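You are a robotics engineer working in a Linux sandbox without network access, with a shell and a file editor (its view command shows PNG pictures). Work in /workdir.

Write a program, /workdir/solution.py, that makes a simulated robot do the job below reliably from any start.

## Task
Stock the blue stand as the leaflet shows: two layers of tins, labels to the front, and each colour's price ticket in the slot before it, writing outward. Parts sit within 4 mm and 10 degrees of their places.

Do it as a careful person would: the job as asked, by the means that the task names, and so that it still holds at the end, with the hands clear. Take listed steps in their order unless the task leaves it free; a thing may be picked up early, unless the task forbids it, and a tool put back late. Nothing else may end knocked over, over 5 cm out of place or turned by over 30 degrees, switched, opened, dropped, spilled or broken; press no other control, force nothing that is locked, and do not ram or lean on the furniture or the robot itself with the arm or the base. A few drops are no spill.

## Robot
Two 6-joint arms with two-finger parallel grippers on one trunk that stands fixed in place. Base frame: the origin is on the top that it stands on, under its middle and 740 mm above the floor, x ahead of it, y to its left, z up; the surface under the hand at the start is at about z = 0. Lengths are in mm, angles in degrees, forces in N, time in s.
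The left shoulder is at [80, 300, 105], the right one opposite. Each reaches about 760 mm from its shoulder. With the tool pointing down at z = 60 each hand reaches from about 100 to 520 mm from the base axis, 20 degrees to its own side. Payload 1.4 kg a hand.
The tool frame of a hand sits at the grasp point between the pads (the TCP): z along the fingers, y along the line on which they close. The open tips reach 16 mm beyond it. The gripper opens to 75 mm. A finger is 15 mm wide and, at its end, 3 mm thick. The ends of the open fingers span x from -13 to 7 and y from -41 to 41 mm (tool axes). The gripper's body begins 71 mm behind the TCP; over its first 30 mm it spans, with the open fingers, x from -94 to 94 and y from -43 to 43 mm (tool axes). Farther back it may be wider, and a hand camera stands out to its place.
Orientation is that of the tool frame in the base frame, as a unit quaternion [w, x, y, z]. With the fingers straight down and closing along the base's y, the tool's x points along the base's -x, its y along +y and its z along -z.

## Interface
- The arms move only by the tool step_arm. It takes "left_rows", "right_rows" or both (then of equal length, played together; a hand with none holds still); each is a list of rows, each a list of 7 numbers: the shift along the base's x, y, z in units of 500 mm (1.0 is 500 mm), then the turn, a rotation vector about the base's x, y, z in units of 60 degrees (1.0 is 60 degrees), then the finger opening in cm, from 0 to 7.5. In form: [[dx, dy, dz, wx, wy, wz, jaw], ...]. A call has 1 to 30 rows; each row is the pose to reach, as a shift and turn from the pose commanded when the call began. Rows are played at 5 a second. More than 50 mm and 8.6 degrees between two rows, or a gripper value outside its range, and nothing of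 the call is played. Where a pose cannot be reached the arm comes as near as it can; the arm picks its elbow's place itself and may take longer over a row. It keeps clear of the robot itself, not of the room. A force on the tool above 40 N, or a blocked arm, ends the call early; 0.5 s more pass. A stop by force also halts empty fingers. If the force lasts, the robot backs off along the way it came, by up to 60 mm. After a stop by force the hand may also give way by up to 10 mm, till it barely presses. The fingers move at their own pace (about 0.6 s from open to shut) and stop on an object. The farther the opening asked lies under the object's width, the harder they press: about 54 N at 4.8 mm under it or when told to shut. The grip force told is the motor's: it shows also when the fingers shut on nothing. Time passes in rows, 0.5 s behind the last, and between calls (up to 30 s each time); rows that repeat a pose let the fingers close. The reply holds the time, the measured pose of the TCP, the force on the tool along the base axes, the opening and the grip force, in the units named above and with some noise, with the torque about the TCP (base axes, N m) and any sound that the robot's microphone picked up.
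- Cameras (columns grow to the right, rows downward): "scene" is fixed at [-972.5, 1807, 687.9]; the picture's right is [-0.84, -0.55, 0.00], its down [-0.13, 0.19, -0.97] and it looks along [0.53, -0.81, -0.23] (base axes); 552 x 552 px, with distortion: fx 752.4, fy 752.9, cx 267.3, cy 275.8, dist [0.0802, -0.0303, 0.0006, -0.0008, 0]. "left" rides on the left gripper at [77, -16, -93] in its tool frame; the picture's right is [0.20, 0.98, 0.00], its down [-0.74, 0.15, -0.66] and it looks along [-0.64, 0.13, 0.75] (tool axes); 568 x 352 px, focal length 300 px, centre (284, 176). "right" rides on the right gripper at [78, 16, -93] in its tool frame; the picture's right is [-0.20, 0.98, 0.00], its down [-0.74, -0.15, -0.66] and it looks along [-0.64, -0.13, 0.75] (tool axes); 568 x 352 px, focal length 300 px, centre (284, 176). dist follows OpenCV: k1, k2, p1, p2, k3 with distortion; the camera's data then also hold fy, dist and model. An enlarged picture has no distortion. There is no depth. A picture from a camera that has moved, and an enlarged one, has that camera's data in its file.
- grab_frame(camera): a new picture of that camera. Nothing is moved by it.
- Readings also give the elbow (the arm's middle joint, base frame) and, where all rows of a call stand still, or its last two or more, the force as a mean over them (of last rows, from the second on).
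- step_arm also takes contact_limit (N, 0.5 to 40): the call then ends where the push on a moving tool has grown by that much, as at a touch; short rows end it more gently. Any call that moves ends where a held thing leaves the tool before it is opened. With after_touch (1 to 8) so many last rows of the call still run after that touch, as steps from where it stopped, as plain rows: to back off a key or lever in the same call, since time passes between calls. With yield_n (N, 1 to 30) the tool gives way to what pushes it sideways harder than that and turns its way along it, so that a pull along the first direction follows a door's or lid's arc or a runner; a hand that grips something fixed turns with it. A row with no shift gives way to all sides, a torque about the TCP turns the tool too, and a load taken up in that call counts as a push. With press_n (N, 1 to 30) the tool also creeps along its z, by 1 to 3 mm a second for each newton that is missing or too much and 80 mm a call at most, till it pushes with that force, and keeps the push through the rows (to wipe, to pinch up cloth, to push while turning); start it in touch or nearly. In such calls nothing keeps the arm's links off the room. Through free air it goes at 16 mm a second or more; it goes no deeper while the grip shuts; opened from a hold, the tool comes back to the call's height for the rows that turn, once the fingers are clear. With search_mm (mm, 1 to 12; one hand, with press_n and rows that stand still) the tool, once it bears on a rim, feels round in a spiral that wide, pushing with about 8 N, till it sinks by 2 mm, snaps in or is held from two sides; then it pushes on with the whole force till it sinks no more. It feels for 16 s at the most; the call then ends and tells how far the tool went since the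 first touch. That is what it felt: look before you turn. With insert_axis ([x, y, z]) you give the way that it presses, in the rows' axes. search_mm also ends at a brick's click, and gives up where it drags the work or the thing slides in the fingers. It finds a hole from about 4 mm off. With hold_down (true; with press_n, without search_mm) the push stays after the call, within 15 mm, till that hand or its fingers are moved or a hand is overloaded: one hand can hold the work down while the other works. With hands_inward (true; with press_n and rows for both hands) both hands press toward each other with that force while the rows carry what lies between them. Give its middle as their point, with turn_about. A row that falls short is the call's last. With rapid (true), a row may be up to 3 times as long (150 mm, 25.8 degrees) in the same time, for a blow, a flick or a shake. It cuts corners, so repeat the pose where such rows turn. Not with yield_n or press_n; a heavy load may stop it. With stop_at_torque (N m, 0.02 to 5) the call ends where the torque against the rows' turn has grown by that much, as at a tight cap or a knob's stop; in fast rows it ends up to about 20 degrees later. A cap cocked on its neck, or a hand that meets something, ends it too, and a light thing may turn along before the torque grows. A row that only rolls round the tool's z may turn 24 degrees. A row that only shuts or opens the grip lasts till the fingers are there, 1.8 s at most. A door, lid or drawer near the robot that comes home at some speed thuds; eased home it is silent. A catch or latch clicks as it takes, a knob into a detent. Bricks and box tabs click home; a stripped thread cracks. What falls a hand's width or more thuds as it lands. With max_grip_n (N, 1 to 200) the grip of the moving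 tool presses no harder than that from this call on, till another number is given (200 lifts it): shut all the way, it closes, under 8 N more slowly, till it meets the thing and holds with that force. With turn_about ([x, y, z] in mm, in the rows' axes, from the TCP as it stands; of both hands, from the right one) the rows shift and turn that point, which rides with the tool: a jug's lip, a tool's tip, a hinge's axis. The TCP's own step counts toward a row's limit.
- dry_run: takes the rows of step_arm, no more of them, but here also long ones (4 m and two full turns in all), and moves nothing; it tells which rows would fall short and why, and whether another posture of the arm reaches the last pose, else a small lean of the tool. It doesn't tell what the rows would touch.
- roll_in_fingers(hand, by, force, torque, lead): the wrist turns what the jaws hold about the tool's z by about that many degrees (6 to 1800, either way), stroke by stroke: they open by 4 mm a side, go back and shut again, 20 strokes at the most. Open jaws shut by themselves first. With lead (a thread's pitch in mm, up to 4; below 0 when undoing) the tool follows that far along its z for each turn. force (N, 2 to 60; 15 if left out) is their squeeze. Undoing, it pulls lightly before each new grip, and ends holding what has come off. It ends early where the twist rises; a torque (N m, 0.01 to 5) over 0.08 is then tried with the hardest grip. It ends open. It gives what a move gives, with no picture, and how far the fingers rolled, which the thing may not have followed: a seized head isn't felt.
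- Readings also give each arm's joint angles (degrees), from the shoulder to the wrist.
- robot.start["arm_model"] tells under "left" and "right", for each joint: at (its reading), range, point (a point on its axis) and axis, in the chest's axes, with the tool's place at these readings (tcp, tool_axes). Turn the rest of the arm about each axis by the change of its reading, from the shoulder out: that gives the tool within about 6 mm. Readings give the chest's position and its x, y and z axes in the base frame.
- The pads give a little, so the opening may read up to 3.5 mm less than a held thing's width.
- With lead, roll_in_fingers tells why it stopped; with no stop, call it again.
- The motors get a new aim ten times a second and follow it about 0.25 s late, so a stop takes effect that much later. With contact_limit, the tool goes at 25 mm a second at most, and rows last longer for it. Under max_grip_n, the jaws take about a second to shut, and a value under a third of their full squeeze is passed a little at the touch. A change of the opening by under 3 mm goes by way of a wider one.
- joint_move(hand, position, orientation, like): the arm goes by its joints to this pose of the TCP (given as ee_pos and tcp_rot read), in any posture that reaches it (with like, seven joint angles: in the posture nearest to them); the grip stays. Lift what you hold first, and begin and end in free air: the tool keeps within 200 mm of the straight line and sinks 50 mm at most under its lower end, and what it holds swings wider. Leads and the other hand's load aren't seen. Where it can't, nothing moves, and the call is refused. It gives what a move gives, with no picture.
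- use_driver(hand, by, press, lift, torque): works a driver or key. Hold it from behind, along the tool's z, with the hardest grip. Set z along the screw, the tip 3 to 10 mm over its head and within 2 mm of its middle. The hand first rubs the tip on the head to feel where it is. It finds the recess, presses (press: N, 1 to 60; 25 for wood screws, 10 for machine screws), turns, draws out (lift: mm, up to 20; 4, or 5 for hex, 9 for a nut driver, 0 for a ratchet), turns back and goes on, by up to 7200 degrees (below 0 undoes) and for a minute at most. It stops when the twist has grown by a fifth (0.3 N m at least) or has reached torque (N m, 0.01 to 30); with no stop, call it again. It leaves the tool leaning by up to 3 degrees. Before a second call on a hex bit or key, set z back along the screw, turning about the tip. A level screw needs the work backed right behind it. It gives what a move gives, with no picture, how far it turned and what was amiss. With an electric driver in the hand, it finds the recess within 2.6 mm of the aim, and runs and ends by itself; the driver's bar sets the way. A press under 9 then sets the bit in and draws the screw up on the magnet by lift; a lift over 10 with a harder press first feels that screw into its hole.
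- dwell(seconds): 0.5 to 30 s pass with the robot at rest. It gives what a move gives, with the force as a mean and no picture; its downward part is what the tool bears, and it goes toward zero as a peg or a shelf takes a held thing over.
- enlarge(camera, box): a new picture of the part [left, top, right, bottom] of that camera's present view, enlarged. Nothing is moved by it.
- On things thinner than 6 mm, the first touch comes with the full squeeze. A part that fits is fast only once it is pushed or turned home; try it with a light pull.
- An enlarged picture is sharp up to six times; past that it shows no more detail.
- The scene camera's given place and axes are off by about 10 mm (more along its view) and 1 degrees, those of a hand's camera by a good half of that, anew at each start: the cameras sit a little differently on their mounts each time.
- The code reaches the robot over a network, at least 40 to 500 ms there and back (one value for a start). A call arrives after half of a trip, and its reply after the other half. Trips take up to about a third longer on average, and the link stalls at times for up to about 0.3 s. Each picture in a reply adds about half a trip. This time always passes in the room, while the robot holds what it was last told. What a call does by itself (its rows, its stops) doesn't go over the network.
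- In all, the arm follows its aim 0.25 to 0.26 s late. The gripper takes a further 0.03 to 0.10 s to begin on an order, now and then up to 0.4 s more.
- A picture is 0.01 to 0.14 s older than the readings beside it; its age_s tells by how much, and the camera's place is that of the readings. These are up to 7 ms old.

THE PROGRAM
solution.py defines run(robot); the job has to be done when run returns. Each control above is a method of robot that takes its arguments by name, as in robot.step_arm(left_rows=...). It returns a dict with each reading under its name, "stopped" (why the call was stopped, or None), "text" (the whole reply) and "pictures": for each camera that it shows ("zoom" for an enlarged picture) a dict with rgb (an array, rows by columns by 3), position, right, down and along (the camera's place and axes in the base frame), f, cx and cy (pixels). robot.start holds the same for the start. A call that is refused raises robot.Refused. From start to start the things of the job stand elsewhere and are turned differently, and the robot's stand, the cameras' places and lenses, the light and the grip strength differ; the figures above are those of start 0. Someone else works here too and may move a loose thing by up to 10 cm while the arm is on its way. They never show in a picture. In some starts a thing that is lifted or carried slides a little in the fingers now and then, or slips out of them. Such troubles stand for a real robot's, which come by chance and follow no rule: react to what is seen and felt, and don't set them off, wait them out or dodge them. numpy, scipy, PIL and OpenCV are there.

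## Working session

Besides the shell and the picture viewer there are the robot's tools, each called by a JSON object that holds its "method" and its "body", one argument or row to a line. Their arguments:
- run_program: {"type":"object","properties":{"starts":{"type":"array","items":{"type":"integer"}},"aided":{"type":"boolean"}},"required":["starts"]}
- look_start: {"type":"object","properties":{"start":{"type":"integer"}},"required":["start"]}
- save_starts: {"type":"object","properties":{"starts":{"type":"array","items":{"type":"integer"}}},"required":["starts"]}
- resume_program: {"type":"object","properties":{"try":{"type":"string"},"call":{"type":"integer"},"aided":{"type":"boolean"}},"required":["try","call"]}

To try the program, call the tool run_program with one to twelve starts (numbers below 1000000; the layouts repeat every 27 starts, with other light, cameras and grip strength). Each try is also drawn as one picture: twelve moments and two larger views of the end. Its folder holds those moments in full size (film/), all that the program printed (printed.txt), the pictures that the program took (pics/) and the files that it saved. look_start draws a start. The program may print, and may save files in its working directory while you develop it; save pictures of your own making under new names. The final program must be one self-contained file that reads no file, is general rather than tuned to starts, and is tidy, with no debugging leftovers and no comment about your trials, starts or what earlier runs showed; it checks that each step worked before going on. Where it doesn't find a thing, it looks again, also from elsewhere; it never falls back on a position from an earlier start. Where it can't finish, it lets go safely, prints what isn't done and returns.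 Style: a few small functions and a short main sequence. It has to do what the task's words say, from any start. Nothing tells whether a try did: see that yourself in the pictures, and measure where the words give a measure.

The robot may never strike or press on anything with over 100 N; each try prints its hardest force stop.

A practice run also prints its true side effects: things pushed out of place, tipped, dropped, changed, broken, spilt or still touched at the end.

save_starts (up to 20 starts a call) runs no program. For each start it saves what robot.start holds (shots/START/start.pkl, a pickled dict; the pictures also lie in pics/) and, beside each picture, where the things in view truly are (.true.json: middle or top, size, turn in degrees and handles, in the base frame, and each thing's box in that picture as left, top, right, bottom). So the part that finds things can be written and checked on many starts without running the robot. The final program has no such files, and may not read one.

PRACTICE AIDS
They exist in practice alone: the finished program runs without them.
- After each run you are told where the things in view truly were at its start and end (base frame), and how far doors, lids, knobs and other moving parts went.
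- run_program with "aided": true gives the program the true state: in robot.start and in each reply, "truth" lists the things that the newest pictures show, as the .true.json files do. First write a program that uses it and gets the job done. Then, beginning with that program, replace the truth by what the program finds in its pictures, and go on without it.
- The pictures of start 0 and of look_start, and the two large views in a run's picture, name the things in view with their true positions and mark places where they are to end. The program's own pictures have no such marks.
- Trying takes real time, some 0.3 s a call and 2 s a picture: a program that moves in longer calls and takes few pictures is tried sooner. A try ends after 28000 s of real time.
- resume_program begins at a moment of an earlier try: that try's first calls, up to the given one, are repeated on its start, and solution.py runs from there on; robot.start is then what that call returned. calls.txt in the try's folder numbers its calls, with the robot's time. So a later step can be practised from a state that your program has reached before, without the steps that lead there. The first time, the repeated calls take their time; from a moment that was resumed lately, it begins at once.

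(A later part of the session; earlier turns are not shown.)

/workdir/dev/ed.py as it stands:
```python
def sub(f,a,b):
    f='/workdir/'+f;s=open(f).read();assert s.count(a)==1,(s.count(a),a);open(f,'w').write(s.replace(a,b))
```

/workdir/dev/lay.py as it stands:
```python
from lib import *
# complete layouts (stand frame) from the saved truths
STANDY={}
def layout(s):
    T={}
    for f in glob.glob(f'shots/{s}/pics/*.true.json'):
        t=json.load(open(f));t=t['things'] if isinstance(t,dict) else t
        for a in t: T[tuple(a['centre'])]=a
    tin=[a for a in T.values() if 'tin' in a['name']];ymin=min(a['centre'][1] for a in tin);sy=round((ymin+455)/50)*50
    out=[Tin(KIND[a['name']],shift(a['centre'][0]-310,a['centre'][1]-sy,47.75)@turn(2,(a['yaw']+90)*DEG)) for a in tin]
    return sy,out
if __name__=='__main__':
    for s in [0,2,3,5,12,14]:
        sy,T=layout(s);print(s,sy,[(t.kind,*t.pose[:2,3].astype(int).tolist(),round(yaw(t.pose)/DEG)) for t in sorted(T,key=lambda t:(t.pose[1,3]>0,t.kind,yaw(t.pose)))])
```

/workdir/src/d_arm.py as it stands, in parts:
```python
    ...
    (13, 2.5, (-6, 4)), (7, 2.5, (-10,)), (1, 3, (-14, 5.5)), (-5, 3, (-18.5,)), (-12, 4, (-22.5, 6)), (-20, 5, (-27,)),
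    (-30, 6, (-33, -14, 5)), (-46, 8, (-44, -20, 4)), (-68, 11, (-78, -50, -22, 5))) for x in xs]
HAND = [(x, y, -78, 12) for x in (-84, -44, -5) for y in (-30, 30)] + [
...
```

```bash
cd /workdir; cat src/a_geom.py src/c_things.py
```

```text
"""Stock the blue stand: two layers of tins, labels to the front, then the four price tickets."""
from contextlib import suppress

import cv2
import numpy as np
from scipy.ndimage import gaussian_filter1d, maximum_filter
from scipy.signal import fftconvolve
from scipy.spatial import ConvexHull
from scipy.spatial.transform import Rotation

DEG, FAR = np.pi / 180, 2000
RNG = np.random.default_rng(0)


# ---------------------------------------------------------------- poses (4 x 4 matrices, also stacked)

def pose(rotation, position):
    T = np.zeros(np.broadcast_shapes(np.shape(rotation)[:-2], np.shape(position)[:-1]) + (4, 4))
    T[..., :3, :3], T[..., :3, 3], T[..., 3, 3] = rotation, position, 1
    return T


def shift(x=0, y=0, z=0):
    return pose(np.eye(3), np.stack(np.broadcast_arrays(x, y, z), -1))


def turn(axis, angle):
    i, j = (axis + 1) % 3, (axis + 2) % 3
    T = np.tile(np.eye(4), np.shape(angle) + (1, 1))
    T[..., i, i] = T[..., j, j] = np.cos(angle)
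    T[..., j, i] = np.sin(angle)
    T[..., i, j] = -T[..., j, i]
    return T


def inv(T):
    back = np.swapaxes(T[..., :3, :3], -1, -2)
    return pose(back, -(back @ T[..., :3, 3:])[..., 0])


def apply(T, points):
    return np.asarray(points) @ np.swapaxes(T[..., :3, :3], -1, -2) + T[..., None, :3, 3]


def from_vector(v):
    """Pose from a shift and a rotation vector."""
    v = np.array(v, float)
    return pose(Rotation.from_rotvec(v[..., 3:].reshape(-1, 3)).as_matrix().reshape(v.shape[:-1] + (3, 3)), v[..., :3])


def to_vector(T):
    rotation = Rotation.from_matrix(T[..., :3, :3].reshape(-1, 3, 3)).as_rotvec()
    return np.concatenate([T[..., :3, 3], rotation.reshape(T.shape[:-2] + (3,))], -1)


def norm(v):
    return np.linalg.norm(v, axis=-1)


def grid(*axes):
    return np.stack(np.meshgrid(*axes, indexing='ij'), -1).reshape(-1, len(axes)).astype(float)


# ---------------------------------------------------------------- kinematics

UPPER, FORE, WRIST, TCP = 264.0, 252.2, 74.0, shift(44, 0, 166.3)
CHAIN = [(shift(), 2), (shift(20), 1), (shift(z=UPPER), 1), (shift(z=FORE), 1), (shift(z=WRIST), 0), (shift(), 2)]
LIMITS = np.array([[-140, -80, 20, -74, -75, -118], [140, 110, 155, 101.7, 75, 118]]) * DEG


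def links(base, q):
    """The frames of the six joints and, last, of the tool."""
    frames = [base]
    for i, (offset, axis) in enumerate(CHAIN):
        frames.append(frames[-1] @ offset @ turn(axis, q[..., i]))
    return frames[1:] + [frames[-1] @ TCP]


def joints(base, T):
    """Joint angles for a tool pose; out of reach, the elbow is straight."""
    T = inv(base) @ T @ inv(TCP)
    swing = np.arctan2(T[..., 1, 3], T[..., 0, 3])
    T = turn(2, -swing) @ T
    pitch = np.arctan2(T[..., 0, 2], T[..., 2, 2]) % (2 * np.pi)
    out, up = T[..., 0, 3] - 20 - WRIST * np.sin(pitch), T[..., 2, 3] - WRIST * np.cos(pitch)
    elbow = np.arccos(np.clip((out ** 2 + up ** 2 - UPPER ** 2 - FORE ** 2) / (2 * UPPER * FORE), -1, 1))
    shoulder = np.arctan2(out, up) - np.arctan2(FORE * np.sin(elbow), UPPER + FORE * np.cos(elbow))
    return np.stack([swing, shoulder, elbow, pitch - shoulder - elbow, -np.arcsin(np.clip(T[..., 1, 2], -1, 1)),
                     np.arctan2(T[..., 1, 0], T[..., 1, 1])], -1)


def margin(q):
    """Degrees left to the nearest joint limit, or to where the wrist gets too near the base's axis."""
    out = 20 + np.sin(np.cumsum(q[..., 1:4], -1)) @ [UPPER, FORE, WRIST]
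    return np.minimum(np.minimum(q - LIMITS[0], LIMITS[1] - q).min(-1) / DEG, (out - 40) / 5)


def grip(azimuth, tilt):
    """Fingers down, closing level; the camera looks toward azimuth and the fingers lean that way by tilt."""
    return turn(2, azimuth) @ turn(1, np.pi - tilt)


# ---------------------------------------------------------------- tins and tickets (the front of each faces its -x)

COLOURS = 'green', 'red', 'yellow', 'orange'  # from left to right, as on the leaflet
TIN_HALF, TIN_RADIUS, LABEL_RADIUS, LABEL_HALF, TRAY = 43.75, 26.5, 26.2, 40.1, 4
LEVELS = np.array([TRAY, FLOOR, FLOOR + 2 * TIN_HALF]) + TIN_HALF  # of a tin's middle: tray, first and second layer
AROUND = np.arange(0, 360, 5) * DEG
TABLE_TOP = grid(np.arange(-250, 331, 58), np.arange(-480, 481, 60), [40], [.15])  # places to look at, with their weights
PULL_TURNS, PULL_Z = np.array([-1.2, -.6, 0, .6]), 41.5  # of each kind's ring pull against its label
PULL_SIDE = [(13.7, 2), (12.4, 6), (9.3, 8.6), (4.4, 9.1), (-3, 8.7), (-10.5, 7.3), (-19.5, 3.9), (-21.4, 0)]
PULL = outline(np.array([(x, s * y, PULL_Z) for s in (1, -1) for x, y in PULL_SIDE[::s]]), 3)


def kinds(rgb, palette):
    """For each colour the kind that it belongs to, or -1. A palette has hues, their widths, least saturations and values."""
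    hue, saturation, value = cv2.cvtColor(rgb.reshape(1, -1, 3), cv2.COLOR_RGB2HSV)[0].T
    off = abs((hue[:, None] - palette[0] + 180) % 360 - 180)
    _, width, pale, dark = np.array(palette)[:, off.argmin(1)]
    return np.where((off.min(1) < width) & (saturation > pale) & (value > dark), off.argmin(1), -1).reshape(rgb.shape[:-1])


def wall(azimuth, z, radius=LABEL_RADIUS):
    azimuth, z = np.broadcast_arrays(azimuth, z)
    return np.stack([-radius * np.cos(azimuth), -radius * np.sin(azimuth), z], -1)


def ring(azimuths, z, radius=LABEL_RADIUS):
    return np.c_[wall(azimuths, z, radius), wall(azimuths + np.pi / 2, 0, 1)]


def seam(azimuth, zs):
    return np.c_[wall(azimuth, zs), np.tile([0, 0, 1], (len(zs), 1))]


def field(*corners):
    """The outline of a pale field on a label, from corners given by the way round the tin and the height."""
    round_, z, _, onward, up, _ = outline(np.c_[corners, np.zeros(len(corners))], 2.5).T
    azimuths = round_ / LABEL_RADIUS
    return np.c_[wall(azimuths, z), wall(azimuths + np.pi / 2, up, onward)]


def oblong(left, right, low, high):
    return field((left, high), (right, high), (right, low), (left, low))


TABLE, BARCODE, TITLE = (-70.7, -40, -18, 32), (41.9, 70, -18, 4.2), (-25.6, 25.6, 19.7, 34.7)
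DISC = field(*np.c_[np.sin(AROUND[::2]), np.cos(AROUND[::2])] * 15.8 - (0, 4))
FIELDS = [np.vstack([oblong(*TABLE), oblong(*BARCODE), front]) for front in (oblong(*TITLE), DISC)]  # for two kinds each
PALE = [TABLE, BARCODE, TITLE, (-18, 18, -15, 15)], [TABLE, BARCODE, (-14, 14, -18, 10)]


def facing(points, eye):
    """The cosine at which points on a tin's wall are seen."""
    return ((eye - points) * points * [1, 1, 0]).sum(-1) / norm(eye - points) / LABEL_RADIUS


def on_stand(T):
    return (abs(T[..., 0, 3] + 12) < 73) & (abs(T[..., 1, 3]) < WALL_Y)


def yaw(T):
    return np.arctan2(T[1, 0], T[0, 0])


def grips(tilts, azimuths, ahead, up):
    """Tool poses in a thing's frame, by tilt and azimuth, with the TCP that far from the middle."""
    return turn(2, azimuths) @ (shift(ahead, 0, up) @ grip(0, np.array(tilts) * DEG))[:, None]


def blockers(picture, things, but=None):
    """What may hide something in the picture, in the camera's frame."""
    near = [t for t in things if t is not but and norm(t.pose[:3, 3] - picture.camera[:3, 3]) < 600]
    return picture.hand + placed(inv(picture.camera), [solid for thing in near for solid in thing.solids()])


class Thing:
    """A tin or a ticket, as it is or as it shall be."""
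    fallen = False

    def __init__(self, kind, T):
        self.kind, self.pose, self.tries = kind, T, 0

    def __str__(self):
        return '%s %s at y %d, z %d' % (COLOURS[self.kind], self.NAME, *self.pose[1:3, 3])

    def solids(self):
        return placed(self.pose, [self.SOLID])

    def like(self, other):
        return self.NAME == other.NAME and self.kind == other.kind

    def same(self, other):
        return self.near(other.pose, 15 if self.NAME == other.NAME and self.kind != other.kind else 40)

    def near(self, T, mm, degrees=180):
        off = to_vector(inv(T) @ self.pose)
        return norm(off[:2]) < mm and abs(off[2]) < max(mm, 4) and norm(off[3:]) <= degrees * DEG

    def sits(self, goal):
        """Whether it is at the goal; the more tries that has cost, the more of the tolerance may be used."""
        return self.like(goal) and self.near(goal.pose, *np.multiply(self.TOLERANCE, min(.62 + .03 * goal.tries, .92)))

    def fit(self, picture, prior, covariance, blockers, least=25):
        """Find the pose near the prior one. Gives the share of its edges that show, or 0 if it isn't there."""
        def edges_at(M):
            edges = self.edges(picture, M)
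            return edges[picture.unhidden(apply(M, edges[:, :3]), blockers, 2)]
        M = inv(picture.camera) @ prior
        if len(edges_at(M)) < least:
            return 0
        M, _, good = refine(picture, seek(picture, M, edges_at, covariance), edges_at, M, covariance, (4, 3, 2))
        if good.sum() > least and good.mean() > .5:
            self.pose = picture.camera @ M
            return good.mean()
        return 0


class Tin(Thing):
    SOLID = hull([wall(AROUND[::6], z, 27.5) for z in (-TIN_HALF, TIN_HALF)])
    SKIN, FOOT = wall(*grid(AROUND[::9], np.linspace(-1, 1, 5) * TIN_HALF).T, 27.5), shift(z=-TIN_HALF)
    GRIPS = grips([-50, -30, -15, 0, 10, 20, 28, 36, 50], AROUND[::2], 0, TIN_HALF - 22)
    GRIP_COSTS = np.c_[[8, 2.5, 1.2, .6, .2, 0, .4, 1.2, 8]]
    NAME, COUNT, TURNS, WIDTH, OPENING, TOLERANCE = 'tin', 4, 36, 53, 75, (4, 10)
    PALETTE = [120, 2, 46, 27], [65, 30, 12, 30], [.12, .55, .62, .62], [10, 25, 45, 50]
    TINTS = np.array([(-1, .5, 0), (1, -.6, -.4), (.4, .6, -1), (1, -.5, -.5)])
    RESTING, HELD = spread(3, 3, 1, .5, .5, 4), spread(2, 2, 3, 2, 2, 3)  # how far off it may be
    AREA = np.vstack([grid(np.arange(-170, 200, 40), np.outer([1, -1], np.arange(270, 490, 40)).ravel(), [91], [1]), TABLE_TOP])
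    SLANT = 0, 0, .55

    def at_rest(self):
        """The nearest pose in which it stands as usual."""
        x, y, z = self.pose[:3, 3]
        return shift(x, y, LEVELS[1 + (z > 100)] if on_stand(self.pose) else LEVELS[0]) @ turn(2, yaw(self.pose))

    def way_out(self, T, solids):
        """Shifts that lead from resting at T into free air: on the stand forward first, and off a lone neighbour."""
        if not on_stand(T) or T[2, 2] < .99:
            return np.array([(0, 0, 6), (0, 0, 35), (0, 0, 70), (0, 0, 105)])
        left, right = distance(solids, T[:3, 3] + [(0, 38, -30), (0, -38, -30)]) < 0
        aside = 10 * (int(right) - int(left))
        if T[2, 3] < 100:
            return np.array([(0, 0, 6), (-22, aside, 9), (-22, aside, 55), (-22, aside, 102)])
        return np.array([(0, 0, 5), (-22, aside, 9), (-48, aside, 14), (-72, aside, 25)])

    def edges(self, picture, M):
        eye, tint = inv(M)[:3, 3], self.TINTS[self.kind]
        rims = [ring(AROUND, s * (TIN_HALF - .55), TIN_RADIUS) for s in (1, -1)]
        plain = [rim[(facing(rim[:, :3], eye) < 0) == (s * eye[2] > TIN_HALF)] for rim, s in zip(rims, (1, -1))]
        if norm(eye[:2]) > .3 * norm(eye):
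            middle, half = np.arctan2(-eye[1], -eye[0]), np.arccos(LABEL_RADIUS / norm(eye[:2]))
            plain += [seam(middle + s * half, np.arange(-38, 39, 3)) for s in (1, -1)]
        label = tinted(np.vstack([ring(AROUND, -LABEL_HALF), ring(AROUND, LABEL_HALF) * [1, 1, 1, -1, -1, -1],
                                  FIELDS[self.kind // 2]]), tint)
        pull = (PULL.reshape(-1, 3) @ turn(2, PULL_TURNS[self.kind])[:3, :3].T).reshape(-1, 6)
        over_rim = pull[:, :3] + (eye - pull[:, :3]) * (TIN_HALF - PULL_Z) / max(eye[2] - PULL_Z, .1)
        return np.vstack([tinted(np.vstack(plain), 0), label[facing(label[:, :3], eye) > .25],
                          tinted(pull[norm(over_rim[:, :2]) < 24], (0, .3, .7))])

    def gripped(self, hold):
        """The pads bring the tin to their middle."""
        return hold @ shift(y=inv(hold)[1, 3])

    def read(self, picture, blockers):
        """The tin that stands here: its kind from the label's colour, its turn from the ring pull. None if unclear."""
        M = inv(picture.camera) @ self.pose
        points = wall(*grid(AROUND, np.arange(0, 39, 4)).T)
        points = apply(M, points[facing(points, inv(M)[:3, 3]) > .25])
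        points = points[picture.unhidden(points, blockers, 2)]
        if len(points) < 30 or picture.unhidden(apply(M, PULL[:, :3]), blockers).mean() < .85:
            return None
        votes = np.bincount(kinds(sample(picture.rgb, picture.pixels(points)), self.PALETTE) + 1, minlength=5)[1:]
        match = match_pull(picture, M)
        if votes.max() < max(.15 * len(points), .75 * votes.sum()) or match.max() < .35:
            return None
        T = self.pose @ turn(2, AROUND[match.argmax()] - PULL_TURNS[votes.argmax()])
        upright, leaning = Tin(votes.argmax(), T), Tin(votes.argmax(), T)
        share = upright.fit(picture, T, spread(2, 2, 2, .4, .4, 3), blockers)
        if share < .75 and leaning.fit(picture, T, spread(6, 6, 2, 6, 6, 4), blockers, 80) > max(share + .15, .72):
            return leaning.classed()
        return upright if share else None

    def classed(self):
        """This tin as one that stands as usual, or else as a fallen one."""
        return (Tin if self.near(Tin.at_rest(self), 8, 3.5) else FallenTin)(self.kind, self.pose)


class FallenTin(Tin):
    """A tin in any other posture. It may also be gripped across its side, so lightly that the tips stay above a tray's rim."""
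    TILTS = np.outer([1, -1], [50, 62, 76, 90, 104, 118, 130]).ravel()
    GRIPS = np.vstack([Tin.GRIPS, grips(TILTS, AROUND[::2], -9 * np.sign(TILTS), (90 - abs(TILTS)) * .55)])
    GRIP_COSTS = np.vstack([Tin.GRIP_COSTS, np.c_[9 + abs(abs(TILTS) - 90) / 40]])
    fallen, OPENING, RESTING = True, 65, spread(4, 4, 4, 4, 4, 6)

    def at_rest(self):
        return self.pose


def find_lids(picture, z):
    """Where round lids show at this height: a ring filter on the picture's plan view."""
    camera, ahead = picture.camera[:3, 3], picture.camera[:3, 2]
    if camera[2] < z + 40:
        return []
    corner = camera[:2] + ahead[:2] * min((camera[2] - z) / max(-ahead[2], .1), 250) - 240
    points = apply(inv(picture.camera), grid(corner[0] + np.arange(480), corner[1] + np.arange(480), [z])).reshape(480, 480, 3)
    coarse = points[2::4, 2::4]
    shown = np.kron(picture.unhidden(coarse, picture.hand) & (norm(coarse) < min(2.4 * (camera[2] - z), 450)), np.ones((4, 4)))
    down, right = np.gradient(cv2.GaussianBlur(np.log(sample(picture.rgb, picture.pixels(points)) + 25), (0, 0), .7), axis=(0, 1))
    grain = ((down + 1j * right) ** 2).sum(-1)
    offsets = np.arange(-29, 30)[:, None] + 1j * np.arange(-29, 30)
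    hoop = np.clip(2.2 - abs(abs(offsets) - 26), 0, 1)
    cover = fftconvolve(shown, hoop, 'same') / hoop.sum()
    score = fftconvolve(grain / (abs(grain) + .004) * shown, hoop * np.exp(-2j * np.angle(offsets)), 'same').real
    score *= (cover > .7) / np.maximum(cover, .7) / hoop.sum()
    return [shift(*(corner + at), z - TIN_HALF) for at in np.argwhere((score == maximum_filter(score, 41)) & (score > .4))]


def detail(image):
    return cv2.GaussianBlur(image, (0, 0), 1) - cv2.GaussianBlur(image, (0, 0), 5)


def match_pull(picture, M):
    """How well the lid matches a ring pull turned by each of the angles AROUND."""
    drawn = np.zeros((91, 91), np.float32)
    cv2.fillPoly(drawn, [np.rint(45 + 2 * PULL[:, 1::-1]).astype(np.int32)], 1)
    cv2.circle(drawn, (45, 54), 13, 0, -1)
    cv2.circle(drawn, (45, 21), 6, 0, -1)
    span = np.arange(-26.5, 27, .5)
    lid = sample(picture.rgb[..., 2], picture.pixels(apply(M, grid(span, span, [PULL_Z]))).reshape(len(span), len(span), 2))
    lid, drawn = np.tanh(8 * detail(np.log(lid + 20))), detail(drawn)
    turned = [cv2.warpAffine(drawn, cv2.getRotationMatrix2D((45, 45), angle / DEG, 1), (91, 91)) for angle in AROUND]
    return np.array([cv2.matchTemplate(lid, one, cv2.TM_CCORR).max() for one in turned]) / abs(drawn).sum()


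FRONT = wall(*grid(np.arange(-60, 61, 10) * DEG, np.linspace(-38, 38, 20)).T)  # of a label, and points just beside it
BESIDE = np.vstack([grid([-3], [-29, 29], np.linspace(-36, 36, 9)), wall(*grid(np.arange(-60, 61, 15) * DEG, [-43, 43]).T)])
FLIPS = turn(0, np.array([[0], [np.pi]])) @ turn(2, AROUND)


def label_weights(kind):
    """For each of the FLIPS, weights for the label's colour at FRONT and BESIDE."""
    x, y, z = np.moveaxis(apply(inv(FLIPS), FRONT), -1, 0)
    round_ = np.arctan2(-y, -x) * LABEL_RADIUS
    pale = np.any([(left < round_) & (round_ < right) & (low < z) & (z < high) for left, right, low, high in PALE[kind // 2]], 0)
    return np.dstack([(1 - 1.8 * pale) / len(FRONT), np.full(pale.shape[:2] + (len(BESIDE),), -.7 / len(BESIDE))])


def height(axes):
    """Of a tin's middle above its lowest point."""
    return TIN_RADIUS * norm(axes[..., :2]) + TIN_HALF * abs(axes[..., 2])


def tumbled(picture, pixels):
    """Random poses of a tin that covers these pixels, with its front to the camera."""
    eye, rays, count = picture.camera[:3, 3], picture.rays(pixels) @ picture.camera[:3, :3].T, len(pixels)
    axes = RNG.normal(size=(count, 3)) * np.c_[np.ones((count, 2)), RNG.choice([0, 0, 1, 10], count)]
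    axes /= norm(axes)[:, None]
    z = RNG.choice([TRAY, TRAY, FLOOR, 100], count) + height(axes)
    middles = np.c_[eye[:2] + rays[:, :2] * ((z + 15 - eye[2]) / rays[:, 2].clip(max=-.01))[:, None] + RNG.normal(0, 17, (count, 2)), z]
    sides = np.cross(axes, middles - eye)
    sides /= norm(sides)[:, None]
    return pose(np.stack([np.cross(sides, axes), sides, axes], -1), middles)[(norm(middles - eye) < 400) & (abs(middles[:, 1]) < 530)]


def depth_map(picture, things):
    """How far away the hand, the displays and the things are at each pixel."""
    cells = grid(*(np.arange(1.5, n, 4) for n in picture.size)).reshape(*picture.size // 4, 2)
    depths = first_hit(blockers(picture, things) + placed(inv(picture.camera), DISPLAYS), picture.rays(cells))
    return np.float32(np.kron(depths.T.clip(max=FAR), np.ones((4, 4))))


def find_fallen_tin(picture, kind, things):
    """A tin in any posture, where its colour shows and nothing known accounts for that; and whether it is beyond doubt."""
    coloured, depths = kinds(cv2.GaussianBlur(picture.rgb, (0, 0), 1), Tin.PALETTE) == kind, depth_map(picture, things)
    evidence = np.float32((coloured - .3) * (depth_map(picture, [t for t in things if t.kind == kind]) == FAR))
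    pixels, weights = np.argwhere(cv2.blur(evidence, (5, 5)) > .5)[:, ::-1], label_weights(kind)
    poses = tumbled(picture, RNG.choice(pixels, 8000) * 1.) if len(pixels) > 100 else []
    if not len(poses):
        return None, False

    def cover(T, blur, weights):
        points, eye = apply(inv(picture.camera) @ T, np.vstack([FRONT, BESIDE])), (inv(T) @ picture.camera)[:, :3, 3]
        at, sunk = picture.pixels(points), np.where(on_stand(T), FLOOR, 2) + height(T[:, :3, 2]) - T[:, 2, 3]
        shown = picture.inside(at) & (sample(depths, at) > points[..., 2])
        match = weights @ (sample(cv2.GaussianBlur(evidence, (0, 0), blur), at) * shown).T
        return match * np.sqrt(-eye[:, 0].clip(max=0) / norm(eye)) - .02 * sunk.clip(0)

    first, options = poses[cover(poses, 3, np.vstack(weights[:, ::3])).max(0).argmax()], []
    for flips, pattern in zip(FLIPS, weights):
        T = first @ from_vector(search(lambda moves, blur, _: cover(first @ from_vector(moves), blur, pattern).max(0),
                                       spread(12, 8, 10, 14, 14, 3), np.geomspace(4, 1.2, 9), 200))
        match = cover(T[None], 1.2, pattern)
        tin = FallenTin(kind, T @ flips[match.argmax()])
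        options.append((tin.fit(picture, tin.pose, tin.RESTING, blockers(picture, things), 90), match.max(), tin))
    share, match, tin = max(options, key=lambda option: (option[0] + .1) * option[1])
    return tin.classed() if match > .22 else None, share > .72


class Ticket(Thing):
    CORNERS = prism([(-1.5, -23), (1.5, -23), (1.5, 23), (-1.5, 23)], -33, 33)
    SOLID, EDGES = hull(CORNERS), wires(CORNERS, 1.2)
    SKIN, FOOT = grid([0], [-33, 0, 33], [-23, 0, 23]), shift(z=-23)
    TILTS = np.r_[-40:0:10, 0:50:5]
    GRIPS = np.vstack(shift(y=np.array([0, -23, 23])[:, None, None]) @ grips(TILTS, np.array([-90, 90]) * DEG, 0, 15) @ shift(z=-10))
    GRIP_COSTS = np.add.outer([0, 1, 1], ((TILTS - 10) / 22) ** 2).reshape(-1, 1)
    NAME, COUNT, TURNS, WIDTH, OPENING, TOLERANCE = 'ticket', 1, 1, 3, 15, (8, 22)  # in its slot, it is free to lean
    PALETTE = [172, -2, 48, 29], [20, 14, 10, 9], [.25, .45, .55, .62], [35, 45, 60, 90]
    TINTS = np.array([(-.75, 1.1, -.35), (1, -.6, -.4), (.4, .6, -1), (1, -.5, -.5)])
    RESTING, HELD = spread(2.5, 3, 1, 1, 4, 2), spread(1, 2, 2, 3, 1, 1)
    AREA = np.vstack([grid(np.arange(-230, -80, 35), np.arange(-210, 211, 35), [45], [1]), TABLE_TOP * [1, 1, 1, .3]])
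    SLANT = .4, 0, .45
    LEVEL = 29

    def at_rest(self):
        """Upright, but for a lean that keeps the hand off the tins or off the arms' feet."""
        x, y, _ = apply(self.pose, [(0, 0, -15)])[0]
        lean = np.interp(x, [-150, -135, -85, -80], [5, 0, 0, -5]) * DEG
        return shift(x, y, self.LEVEL - 15 + 2 * (x > -80)) @ turn(1, lean) @ turn(2, yaw(self.pose)) @ shift(z=15)

    def way_out(self, T, solids):
        across = np.clip(-100 - T[0, 3], -25, 45)
        return np.array([(5 * T[0, 2], 0, 17), (5 * T[0, 2], 0, 21), (.3 * across, 0, 60), (across, 0, 105)])

    def edges(self, picture, M):
        edges = self.EDGES[apply(picture.camera @ M, self.EDGES[:, :3])[:, 2] > RAIL_TOP + 3]
        return silhouette(picture, M, [self.SOLID], edges, self.TINTS[self.kind])

    def gripped(self, hold):
        """The pads lay the ticket flat between them."""
        across = np.sign(hold[0, 1]) * np.eye(3)[0]
        down = hold[:3, 2] * [0, 1, 1] / norm(hold[1:3, 2])
        return pose(np.c_[np.cross(across, down), across, down], hold[:3, 3] * [0, 1, 1])

    def read(self, picture, blockers):
        """This ticket, fitted and with its written face as its front. None if unclear."""
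        if not self.fit(picture, self.pose, spread(6, 6, .7, .5, 1.5, 25), blockers, 50):
            return None
        M = inv(picture.camera) @ self.pose
        eye, face = inv(M)[:3, 3], apply(M, grid([0], np.arange(-26, 27), np.arange(-2, 18)))
        colours = sample(picture.rgb, picture.pixels(face))
        ink = np.log(colours.sum(1) + 20).std()
        if (abs(eye[0]) < .3 * norm(eye) or not picture.unhidden(face, blockers, 3).all() or .11 < ink < .16
                or (kinds(colours, self.PALETTE) == self.kind).mean() < .4):
            return None
        return Ticket(self.kind, self.pose @ turn(2, np.pi * ((eye[0] > 0) == (ink > .14))))


def find_tickets(picture):
    """A ticket for each patch of a ticket's colour, not yet checked."""
    colours, found = kinds(cv2.GaussianBlur(picture.rgb, (0, 0), 1), Ticket.PALETTE), []
    for kind in range(4):
        mask = cv2.morphologyEx(np.uint8(colours == kind), cv2.MORPH_OPEN, np.ones((3, 3)))
        _, _, sizes, middles = cv2.connectedComponentsWithStats(cv2.morphologyEx(mask, cv2.MORPH_CLOSE, np.ones((5, 5))))
        for area, ray in zip(sizes[1:, 4], picture.rays(middles[1:]) @ picture.camera[:3, :3].T):
            depth = (picture.camera[2, 3] - Ticket.LEVEL - 8) / max(-ray[2], .01)
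            x, y, _ = picture.camera[:3, 3] + depth * ray
            if -330 < x < SLOT_X + 15 and abs(y) < 310 and depth < 380 and 200 < area * (depth / picture.f) ** 2 < 4000:
                found.append(Ticket(kind, shift(x, y, Ticket.LEVEL)))
    return found
```

```bash
cd /workdir; cat dev/clear.py dev/fake.py dev/h8.py dev/drops.py dev/mk.sh; ls dev runs | head -100
```

```text
# least clearance of the hand from tins along the planned moves: python3 dev/clear.py starts...
from fake import *
for s in map(int,sys.argv[1:]):
    job,st,sy=make(s,int(os.environ.get('SEED',0)));t0=time.time();G=goals();rec={}
    for arm in job.arms:
        def play(aims,arm=arm,f=arm.play,**o):
            q=aims+arm.error(aims+arm.params[6:12],arm.load,arm.params);others=[t for t in job.things if t is not getattr(job,'cur',None) and isinstance(t,Tin)]
            for lv in range(3):
                S=[x for t in others if abs(t.pose[2,3]-LEVELS[lv])<5 for x in t.solids()]
                if S: k=len(st['ops']),lv;rec[k]=min(rec.get(k,99),clearance(arm,q,S,max(arm.jaw,arm.gap)).min())
            f(aims,**o)
        arm.play=play
    try:
        for g in G: job.stages.append(farthest_first(g,job.arms) if g is not G[2] else tightest_first(g,job.arms,job.things));job.fill();st['ops'].append('|')
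        r='ok'
    except (Trouble,KeyError) as e: r='FAIL %s %s'%(e,job.goal)
    print(s,r,'ops',sum(o not in '!|X' for o in st['ops']),'!',st['ops'].count('!'),'X',st['ops'].count('X'),'cpu %d'%(time.time()-t0),*['%s %s'%(n,np.sort([v for (i,l),v in rec.items() if l==lv])[:3].round(1)) for lv,n in enumerate(('tray','l1','l2'))],flush=True)
# planner test without pictures: python3 dev/fake.py [t] starts...
from lay import *
TR=[(0,-84,-370,-35),(0,64,-454,-22),(1,-82,-287,-28),(1,-8,-328,-23),(1,-9,-412,69),(2,-84,-452,-21),(3,66,-286,33),(3,66,-370,50)]
TL=[(0,-59,445,22),(0,84,359,59),(1,-65,280,45),(2,84,275,-61),(2,9,319,-9),(2,89,441,4),(3,14,402,-17),(3,-62,364,14)]
def full(s):
    sy,T=layout(s);out=[]
    for tp,sg in ((TR,-1),(TL,1)):
        tp=np.array(tp,float);A=[t for t in T if t.pose[1,3]*sg>0];z=np.array([complex(*t.pose[:2,3]) for t in A]);w=tp[:,1]+1j*tp[:,2];best=None
        for a in np.arange(-15,16,1.):
            r=np.exp(1j*a*DEG)
            for i in np.nonzero(tp[:,0]==A[0].kind)[0]:
                p=(w-w[i])*r+z[0];e=sum(abs(p[tp[:,0]==t.kind]-zz).min() for t,zz in zip(A,z))
                if best is None or e<best[0]: best=e,p,a
        out+=[Tin(int(k),shift(p.real,p.imag,47.75)@turn(2,(y+best[2])*DEG)) for (k,_,_,y),p in zip(tp,best[1])]
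    A={tuple(a['centre']):a for f in glob.glob(f'shots/{s}/pics/*.true.json') for t in [json.load(open(f))] for a in (t['things'] if isinstance(t,dict) else t) if 'ticket' in a['name']}
    A=sorted(A.values(),key=lambda a:-a['centre'][1]);T=shift(A[0]['centre'][0]-310,A[0]['centre'][1]-sy,29)@turn(2,(A[0]['yaw']+90)*DEG)
    i=min(range(4),key=lambda i:abs(T[1,3]+(i-1.5)*100)) if norm(np.subtract(A[0]['centre'],A[-1]['centre']))<290 else 0
    return sy,out+[Ticket(k,T@shift(y=(i-j)*100)) for j,k in enumerate((1,3,0,2))]
class R: pass
def make(s,seed=0):
    rg=np.random.default_rng(s+100*seed);sy,tins=full(s);rb=R();rb.start=pickle.load(open(f'shots/{s}/start.pkl','rb'));job=Job(rb);job.things=tins;st=dict(rows=0,ops=[],minc=99)
    for arm in job.arms:
        arm.params=USUAL.copy();arm.params[9:12]=rg.normal(size=3)*[2.4,1.4,2.8]*DEG;arm.params[:3]=-6+4.3*arm.params[9]/DEG+rg.normal()*2,-sy-50+rg.normal()*2,-3;arm.sights=[1];arm.reading=arm.aim=PARKED
        def play(aims,arm=arm,**o):
            T=links(arm.nominal,np.vstack([arm.aim,aims]))[-1];d=to_vector(inv(T[:-1])@T[1:]);assert norm(d[:,:3]).max()<50 and norm(d[:,3:]).max()<8.6*DEG and len(aims)<=30,(norm(d[:,:3]).max(),norm(d[:,3:]).max()/DEG,len(aims))
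            arm.reading=arm.aim=aims[-1];st['rows']+=len(aims)+4;arm.gap=max(arm.jaw,53 if not hasattr(job,'cur') else job.cur.WIDTH)
            if arm.held: arm.held.pose=arm.tool@inv(arm.hold)
        arm.play=play;arm.snap=lambda things:type('P',(),dict(hand=[],camera=np.eye(4)))
    job.discover=job.locate=job.measure=job.catch_up=job.check_hold=lambda *a:None
    def forget(t,r):
        if t.fallen and t.near(Tin.at_rest(t),8,7): job.note(Tin(t.kind,t.pose))
    job.forget=forget;adv=job.advance
    def advance(goals):
        n=len(st['ops']);adv(goals)
        if all(o=='!' for o in st['ops'][n:]): st['ops'].append('X')
    job.advance=advance;job.goal=None
    take=job.take;choose=job.best_plan
    def tk(arm,thing,hold):
        job.cur=thing;st['ops'].append('%s%s%d'%('grYO'[thing.kind],arm.name[0].upper(),round(np.arctan2(-hold[2,0],-hold[2,2])/DEG))+'F'*thing.fallen);return take(arm,thing,hold)
    def ch(goal,spare):
        if spare<4: st['ops'].append('!')
        job.goal=goal;job.before=list(job.things);return choose(goal,spare)
    job.take=tk;job.best_plan=ch
    return job,st,sy
Thing.fit=lambda *a:True
PLAY*=0;SAG*=0
def goals():
    lower, upper = ([Tin(k // 2, shift(0, (3.5 - k) * PITCH, z)) for k in range(8)] for z in LEVELS[1:])
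    return lower,upper,[Ticket(k, Ticket(k, shift(SLOT_X, y, Ticket.LEVEL)).at_rest()) for k, y in enumerate(SLOT_YS)]
if __name__=='__main__':
  only=sys.argv[1]=='t'
  for s in map(int,sys.argv[1+only:]):
    job,st,sy=make(s,int(os.environ.get('SEED',0)));t0=time.time();G=goals()
    if only: job.things=G[0]+G[1]+job.things[-4:]
    try:
        for g in G: job.stages.append(farthest_first(g,job.arms) if g is not G[2] else tightest_first(g,job.arms,job.things));job.fill();st['ops'].append('|')
        r='ok'
    except (Trouble,KeyError) as e: r='FAIL %s %s'%(e,job.goal)
    print(s,sy,r,len(st['ops']),'%ds cpu %ds'%(st['rows']/5,time.time()-t0),' '.join(st['ops']),flush=True)
from fake import *
lean,Ticket.OPENING=float(sys.argv[1])*DEG,float(sys.argv[2])
def at_rest(self):
    x,y,_=apply(self.pose,[(0,0,-15)])[0];z,l=(self.LEVEL+2,self.LEAN) if abs(x-SLOT_X)<8 else (self.LEVEL,lean)
    return shift(x,y,z-15)@turn(1,l)@turn(2,yaw(self.pose))@shift(z=15)
out={}
for s in (1,2,4,6,8,9,12,15,16,18,20,23,24):
  for seed in range(12):
    job,st,sy=make(s,seed);G=goals();job.things=G[0]+G[1]+job.things[-4:]
    try:
        for g in G: job.stages.append(farthest_first(g,job.arms) if g is not G[2] else tightest_first(g,job.arms,job.things));job.fill()
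        r='!' if '!' in st['ops'] else '.' if len(st['ops'])==4 else 'r'
    except (Trouble,KeyError) as e: r='F'
    out[s]=out.get(s,'')+r
print(sys.argv[1:],' '.join('%d:%s'%x for x in out.items()),[''.join(out.values()).count(c) for c in 'F!r'])


# ---- development: provoke drops to practise the recovery
TIN_RATE, LAST_TICKET = .08, True
DR = dict(rng=None, left=None, done=False)
def _drops():
    play, take, catch_up = Arm.play, Job.take, Job.catch_up
    def take2(s, arm, thing, hold):
        DR['rng'] = DR['rng'] or np.random.default_rng(int(abs(arm.params[7]) * 1e9))
        last = isinstance(thing, Ticket) and len(s.missing(s.goals)) == 1
        DR['left'] = DR['rng'].integers(7, 30) if (last and LAST_TICKET) or (isinstance(thing, Tin) and DR['rng'].random() < TIN_RATE) else None
        take(s, arm, thing, hold)
    def play2(s, aims, **k):
        if not s.held or DR['left'] is None: return play(s, aims, **k)
        if DR['left'] >= len(aims):
            DR['left'] -= len(aims); return play(s, aims, **k)
        n, DR['left'] = DR['left'], None
        if n: play(s, aims[:n])
        if s.held.pose[2, 3] < (95 if isinstance(s.held, Tin) else 65): return play(s, aims[n:])
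        say('DROP', s.held, brief(s.held.pose)); DR['done'] = isinstance(s.held, Ticket)
        s.jaw = s.held.WIDTH + 6; play(s, np.vstack([aims[n:n + 3], aims[n:n + 3][-1:]])); s.jaw = 0; play(s, s.aim[None])
        say('NOT DROPPED')
    def catch_up2(s):
        catch_up(s)
        if DR['done']: raise Trouble('practice ends')
    Arm.play, Job.take, Job.catch_up = play2, take2, catch_up2
_drops()
cd /workdir; cat src/[a-z]_*.py > solution.py; [ "$1" = final ] || cat "$@" dev/hooks.py >> solution.py; python3 -m py_compile solution.py; rm -rf __pycache__; wc -l solution.py
dev:
Cs.pkl
G.pkl
G2.pkl
a.png
all.txt
arm0.py
b.png
b_vision_old.py
ba.py
ba2.py
c.png
cal.py
chain.py
clear.py
cols.pkl
drops.py
dry75.pkl
e1.py
e2.py
e3.py
e4.py
e5.py
e6.py
ed.py
events.py
f1.py
f10.py
f2.py
f3.py
f4.py
f5.py
f6.py
f7.py
f8.py
f9.py
fake.py
fake2.py
fallen.pkl
foot.py
foot2.py
fr.py
g.pkl
g1.py
g2.py
h1.py
h10.py
h2.py
h3.py
h4.py
h5.py
h6.py
h7.py
h8.py
h9.py
hooks.py
joint.py
kin.py
lay.py
lib.py
lids.pkl
m0.png
m1.png
m2.png
m3.png
m4.png
mk.sh
mont.py
o1.txt
o2.txt
only_tickets.py
p1.py
p2.py
reach.py
reach2.py
refit.py
replay.py
sheet.py
show.py
slips.py
state.py
t1.py
t10.py
t11.py
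t12.py
t13.py
t14.py
t15.py
t16.py
t17.py
t18.py
t19.py
t2.py
t3.py
t4.py
t5.py
t6.py
t7.py
t8.py
t9.py
```

```bash
cd /workdir; export OMP_NUM_THREADS=1 PYTHONPATH=$PYTHONPATH:dev; sh dev/mk.sh final; (time timeout 500 python3 dev/h8.py 0 15) 2>&1 | tail -5
```

```text
1507 solution.py
['0', '15'] 1:..!......... 2:rrr!..r...rr 4:............ 6:r........... 8:............ 9:............ 12:.r.......... 15:............ 16:.r.rrrr!r..r 18:............ 20:............ 23:....!.!.!... 24:............ [0, 6, 15]

real	2m4.129s
user	2m3.306s
sys	0m0.388s
```

```bash
cd /workdir; cat dev/lay.py dev/ed.py dev/hooks.py; ls runs | tail -30; ls runs/027_start293 runs/027_start293/pics | head -30
```

```text
from lib import *
# complete layouts (stand frame) from the saved truths
STANDY={}
def layout(s):
    T={}
    for f in glob.glob(f'shots/{s}/pics/*.true.json'):
        t=json.load(open(f));t=t['things'] if isinstance(t,dict) else t
        for a in t: T[tuple(a['centre'])]=a
    tin=[a for a in T.values() if 'tin' in a['name']];ymin=min(a['centre'][1] for a in tin);sy=round((ymin+455)/50)*50
    out=[Tin(KIND[a['name']],shift(a['centre'][0]-310,a['centre'][1]-sy,47.75)@turn(2,(a['yaw']+90)*DEG)) for a in tin]
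    return sy,out
if __name__=='__main__':
    for s in [0,2,3,5,12,14]:
        sy,T=layout(s);print(s,sy,[(t.kind,*t.pose[:2,3].astype(int).tolist(),round(yaw(t.pose)/DEG)) for t in sorted(T,key=lambda t:(t.pose[1,3]>0,t.kind,yaw(t.pose)))])
def sub(f,a,b):
    f='/workdir/'+f;s=open(f).read();assert s.count(a)==1,(s.count(a),a);open(f,'w').write(s.replace(a,b))


# ---- development hooks
import pickle, time, traceback
np.set_printoptions(precision=1, suppress=True, linewidth=200)
LOG, NOW = [], dict(t=0, n=0, truth=None, job=None, q=(0, 0))
class Spy:
    def __init__(s, robot): s.r, s.start, s.Refused = robot, robot.start, robot.Refused
    def __getattr__(s, name):
        def call(**k):
            NOW['n'] += 1; o = getattr(s.r, name)(**k); NOW['t'] = o.get('t', NOW['t'])
            if name == 'grab_frame':
                t = o.get('truth'); NOW['truth'] = t['things'] if isinstance(t, dict) else t
            else: NOW['o'] = {a: b for a, b in o.items() if a not in ('pictures', 'truth')}
            if o.get('stopped'): say('STOP', o['stopped'])
            return o
        return call
SAY = open('say.txt', 'w')
def say(*a): _print('%4d %3d' % (NOW['t'], NOW['n']), *a, flush=True, file=SAY)
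_print = print
def print(*a): say('PRINT', *a); _print(*a)
def brief(T): return '(%.1f %.1f %.1f y%.1f t%.1f)' % (*T[:3, 3], yaw(T) / DEG, np.arccos(min(T[2, 2], 1)) / DEG)
def wrap(cls, name):
    def deco(g):
        f = getattr(cls, name); setattr(cls, name, lambda *a, **k: g(f, *a, **k))
    return deco
_refine, _foot_miss = refine, foot_miss
def refine(*a):
    r = _refine(*a); NOW['q'] = int(r[2].sum()), round(float(r[2].mean()), 2); return r
def foot_miss(arm, T):
    r = _foot_miss(arm, T); say('      miss', r, 'F', NOW['o'][arm.name + '_ft_force']); return r
@wrap(Scene, '__init__')
def _(f, s, robot): f(s, robot); NOW['job'] = s
@wrap(Arm, 'snap')
def _(f, s, things):
    n = len(s.sights); p = f(s, things); p.n = NOW['n']
    LOG.append(dict(e='snap', n=NOW['n'], t=NOW['t'], arm=s.name, reading=s.reading, params=s.params, camera=p.camera, tool=s.tool, mount=s.mount, seat=s.seat, gap=s.gap, sight=s.sights[-1] if len(s.sights) > n else None,
                    touch=s.touch_up, held=s.held and s.held.kind, hold=s.hold, truth=NOW['truth'], things=[(type(t).__name__, t.kind, t.pose) for t in things]))
    return p
@wrap(Arm, 'play')
def _(f, s, aims, **k):
    before = s.reading, s.aim
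    try: return f(s, aims, **k)
    finally: LOG.append(dict(e='play', n=NOW['n'], arm=s.name, before=before, aims=aims, reading=s.reading, load=s.load, o=NOW.get('o'), tool=s.tool))
@wrap(Arm, 'settle')
def _(f, s, T, within):
    a = (s.tool - T)[:3, 3]
    try: f(s, T, within)
    finally: LOG.append(dict(e='settle', n=NOW['n'], before=a, after=(s.tool - T)[:3, 3], held=bool(s.held)))
@wrap(Thing, 'fit')
def _(f, s, picture, prior, cov, bl, least=25):
    NOW['q'] = 0, 0; r = f(s, picture, prior, cov, bl, least); s.q = NOW['q']
    LOG.append(dict(e='fit', n=picture.n, shape=type(s).__name__, kind=s.kind, prior=prior, pose=s.pose, ok=r, q=s.q, held=any(a.held is s for a in NOW['job'].arms), cov=cov, least=least))
    return r
@wrap(Job, 'take')
def _(f, s, arm, thing, hold):
    b = thing.pose
    try: f(s, arm, thing, hold)
    finally: say('take', arm.name[0], type(thing).__name__, COLOURS[thing.kind], brief(b), 'tilt %.0f' % (np.arcsin(-hold[2, 0]) / DEG), bool(arm.held), 'gap', arm.gap)
@wrap(Job, 'check_hold')
def _(f, s, arm):
    b = arm.hold; f(s, arm); say('   hold', to_vector(b @ inv(arm.hold)) / np.repeat([1, DEG], 3), arm.held.q, 'touch', (arm.tool - inv(arm.touch_up) @ arm.tool)[:3, 3])
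@wrap(Job, 'leave')
def _(f, s, arm, plan):
    t = arm.held; f(s, arm, plan); say('   left at', brief(t.pose), t.q, 'OK' if t.sits(type(t)(t.kind, plan.spots[0])) else 'MISS' if t.near(plan.spots[0], 12, 25) else 'relay', '' if t in s.things else 'LOST')
def counts(s): return [[sum(bool(isinstance(t, c) and t.kind == k) for t in s.things) for k in range(4)] for c in (Tin, Ticket)]
@wrap(Scene, 'get_bearings')
def _(f, s, arm):
    f(s, arm); say('bearings', arm.name, counts(s), arm.base[:3, 3], arm.params[7:12] / DEG, arm.params[12:15])
@wrap(Scene, 'search')
def _(f, s, shape):
    n = sum(e['e'] == 'snap' for e in LOG); f(s, shape); say('search', shape.__name__, sum(e['e'] == 'snap' for e in LOG) - n, 'views', counts(s), [brief(t.pose) for t in s.things if t.fallen])
@wrap(Scene, 'forget')
def _(f, s, thing, radius): f(s, thing, radius); say('   forget', thing, radius)
@wrap(Job, 'doubt')
def _(f, s, things):
    if len(things) > 2: say('DOUBT ALL', [(str(t), brief(t.pose)) for t in s.loose() if t.fallen or on_stand(t.pose)])
    f(s, things)
@wrap(Scene, 'inspect')
def _(f, s, things):
    n = sum(e['e'] == 'snap' for e in LOG); f(s, things); say('inspect', sum(e['e'] == 'snap' for e in LOG) - n, 'views', [[round(float(norm((t.pose - g.pose)[:2, 3])), 1) for g in s.goals if t.near(g.pose, 15)] for t in things])
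for _n, _c in (('take', Job), ('leave', Job), ('search', Scene), ('inspect', Scene)): getattr(_c, _n).__name__ = _n
_run = run
def run(robot):
    try: _run(Spy(robot))
    except Exception: say(traceback.format_exc()[-1500:]); _print(traceback.format_exc(limit=-1)[-150:])
    say('cpu %.0f' % time.process_time()); pickle.dump(LOG, open('log.pkl', 'wb'))
021_start244
021_start247
022_start2
023_start2
024_start271
024_start272
024_start274
024_start276
024_start279
024_start280
024_start284
024_start286
024_start288
024_start292
024_start293
024_start295
025_start298
025_start300
025_start302
025_start305
025_start307
025_start309
025_start310
025_start312
025_start314
025_start316
025_start318
025_start321
026_start307
027_start293
runs/027_start293:
calls.txt
film
film.png
pics
printed.txt
solution.py

runs/027_start293/pics:
597_left.json
597_left.png
600_left.json
600_left.png
603_left.json
603_left.png
606_left.json
606_left.png
610_left.json
610_left.png
613_left.json
613_left.png
616_left.json
616_left.png
619_left.json
619_left.png
```

```bash
cd /workdir; export OMP_NUM_THREADS=1 PYTHONPATH=$PYTHONPATH:dev; python3 - <<'E'
from ed import sub
sub('src/d_arm.py',"""(-46, 8, (-44, -20, 4)), (-68, 11, (-78, -50, -22, 5))) for x in xs]""","""(-46, 8, (-44, -20, 4)), (-57, 8, (-84, -64)), (-68, 11, (-78, -50, -22, 5))) for x in xs]""")
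E
sh dev/mk.sh final; cat dev/lib.py | head -20; (timeout 500 python3 dev/h8.py 0 15 > /tmp/h8.txt 2>&1 &) ; timeout 560 python3 dev/clear.py 0 1 2 3 4 5 6 8 9 10 11 12 13 14 15 16 17 18 19 20 > /tmp/clear.txt 2>&1; cat /tmp/h8.txt /tmp/clear.txt
```

```text
1507 solution.py
import sys;sys.path.insert(0,'/workdir/dev')
from util import *
import time
for f in sorted(glob.glob('/workdir/src/[a-z]_*.py')): exec(compile(open(f).read(),f,'exec'))
def fingers(gap):
    v = np.vstack([box((-11, 0, 15), (5, 3, 16)), box((-88, 0, -80), (14, 22, -62))]) + [0, gap / 2, 0]
    return [v, v * [1, -1, 1]]
BASE={'left':shift(60,300,105),'right':shift(60,-300,105)}
def draw(pic,M,edges,ok=None,k=2,im=None):
    if im is None: im=cv2.resize(pic.rgb.clip(0,255).astype(np.uint8),None,fx=k,fy=k,interpolation=cv2.INTER_CUBIC)
    for i,u in enumerate(pic.pixels(apply(M,edges[:,:3]))):
        if abs(u).max()<3000: cv2.circle(im,tuple(np.round(((u+.5)*k-.5)*8).astype(int)),8,(0,255,0) if ok is None or len(ok)!=len(edges) or ok[i] else (255,0,0),-1,cv2.LINE_AA,3)
    return im
KIND={'sardine tin':0,'chili sardine tin':1,'corned beef tin':2,'meat loaf tin':3}
def things(L):
    T={}
    for e in L:
        t=e['truth'];t=t['things'] if isinstance(t,dict) else t
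        for a in t or []: T[tuple(a['centre'])]=a
    return list(T.values())
['0', '15'] 1:..!......... 2:rrr!..r...rr 4:............ 6:r........... 8:............ 9:............ 12:.r.......... 15:............ 16:.r.rrrr!r..r 18:............ 20:............ 23:....!.!.!... 24:............ [0, 6, 15]
0 ok ops 28 ! 0 X 0 cpu 23 tray [4.7 6.6 7.6] l1 [5.3 7.9 8.2] l2 [ 7.7 10.5 10.8]
1 ok ops 28 ! 0 X 0 cpu 24 tray [6.3 6.6 6.8] l1 [5.3 8.2 8.7] l2 [ 4.9 10.8 11.8]
2 ok ops 28 ! 0 X 0 cpu 24 tray [5.  6.2 7.2] l1 [4.2 7.9 8.7] l2 [5.  5.8 7.6]
3 ok ops 27 ! 0 X 0 cpu 24 tray [5.8 6.9 7.7] l1 [ 4.2  6.2 10.4] l2 [ 5.1  7.7 10.8]
4 ok ops 27 ! 0 X 0 cpu 21 tray [6.6 7.1 7.6] l1 [5.2 5.3 8.2] l2 [ 4.9 10.8 10.8]
5 ok ops 27 ! 0 X 0 cpu 22 tray [4.7 5.8 8.1] l1 [ 6.2 10.4 10.4] l2 [6.3 9.  9. ]
6 ok ops 28 ! 0 X 0 cpu 22 tray [5.4 6.2 6.3] l1 [ 6.2  7.6 14.3] l2 [4.9 6.3 7.6]
8 ok ops 29 ! 0 X 0 cpu 23 tray [4.2 6.4 6.8] l1 [ 8.7 10.8 10.8] l2 [4.8 4.9 8. ]
9 ok ops 29 ! 0 X 0 cpu 22 tray [6.8 7.  7.2] l1 [ 4.2  8.7 10.8] l2 [2.  5.1 5.8]
10 ok ops 27 ! 0 X 0 cpu 21 tray [6.3 6.6 7. ] l1 [5.3 8.2 8.7] l2 [ 7.7 10.8 10.8]
11 ok ops 28 ! 0 X 0 cpu 26 tray [6.  6.3 6.6] l1 [5.3 8.2 8.7] l2 [ 7.7  9.2 10.8]
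12 ok ops 27 ! 0 X 0 cpu 25 tray [6.3 6.8 7. ] l1 [4.2 7.6 8.7] l2 [4.9 6.2 7.6]
13 ok ops 28 ! 0 X 0 cpu 27 tray [7.  7.6 7.9] l1 [ 8.1  8.7 10.4] l2 [4.3 5.2 8.2]
14 ok ops 28 ! 0 X 0 cpu 26 tray [6.3 6.6 7.6] l1 [ 5.3  8.7 12.3] l2 [ 6.6  7.4 10.8]
15 ok ops 27 ! 0 X 0 cpu 23 tray [5.2 6.3 6.8] l1 [4.2 6.2 7.6] l2 [4.3 4.7 7.6]
16 ok ops 29 ! 0 X 0 cpu 22 tray [7.  7.2 7.6] l1 [ 4.2  8.7 10.8] l2 [5.  5.8 9.1]
17 ok ops 27 ! 0 X 0 cpu 22 tray [6.3 6.6 7.6] l1 [5.3 7.9 8.2] l2 [ 7.7 10.8 10.8]
18 ok ops 29 ! 0 X 0 cpu 24 tray [6.3 7.3 7.6] l1 [ 8.7 10.4 14.9] l2 [4.9 8.  8.7]
19 ok ops 30 ! 0 X 0 cpu 23 tray [6.3 6.8 8.7] l1 [ 8.2  8.7 10.4] l2 [ 5.4  6.8 10.5]
20 ok ops 27 ! 0 X 0 cpu 22 tray [5.4 6.2 7.2] l1 [4.2 8.  8.7] l2 [2.1 4.9 5.8]
```

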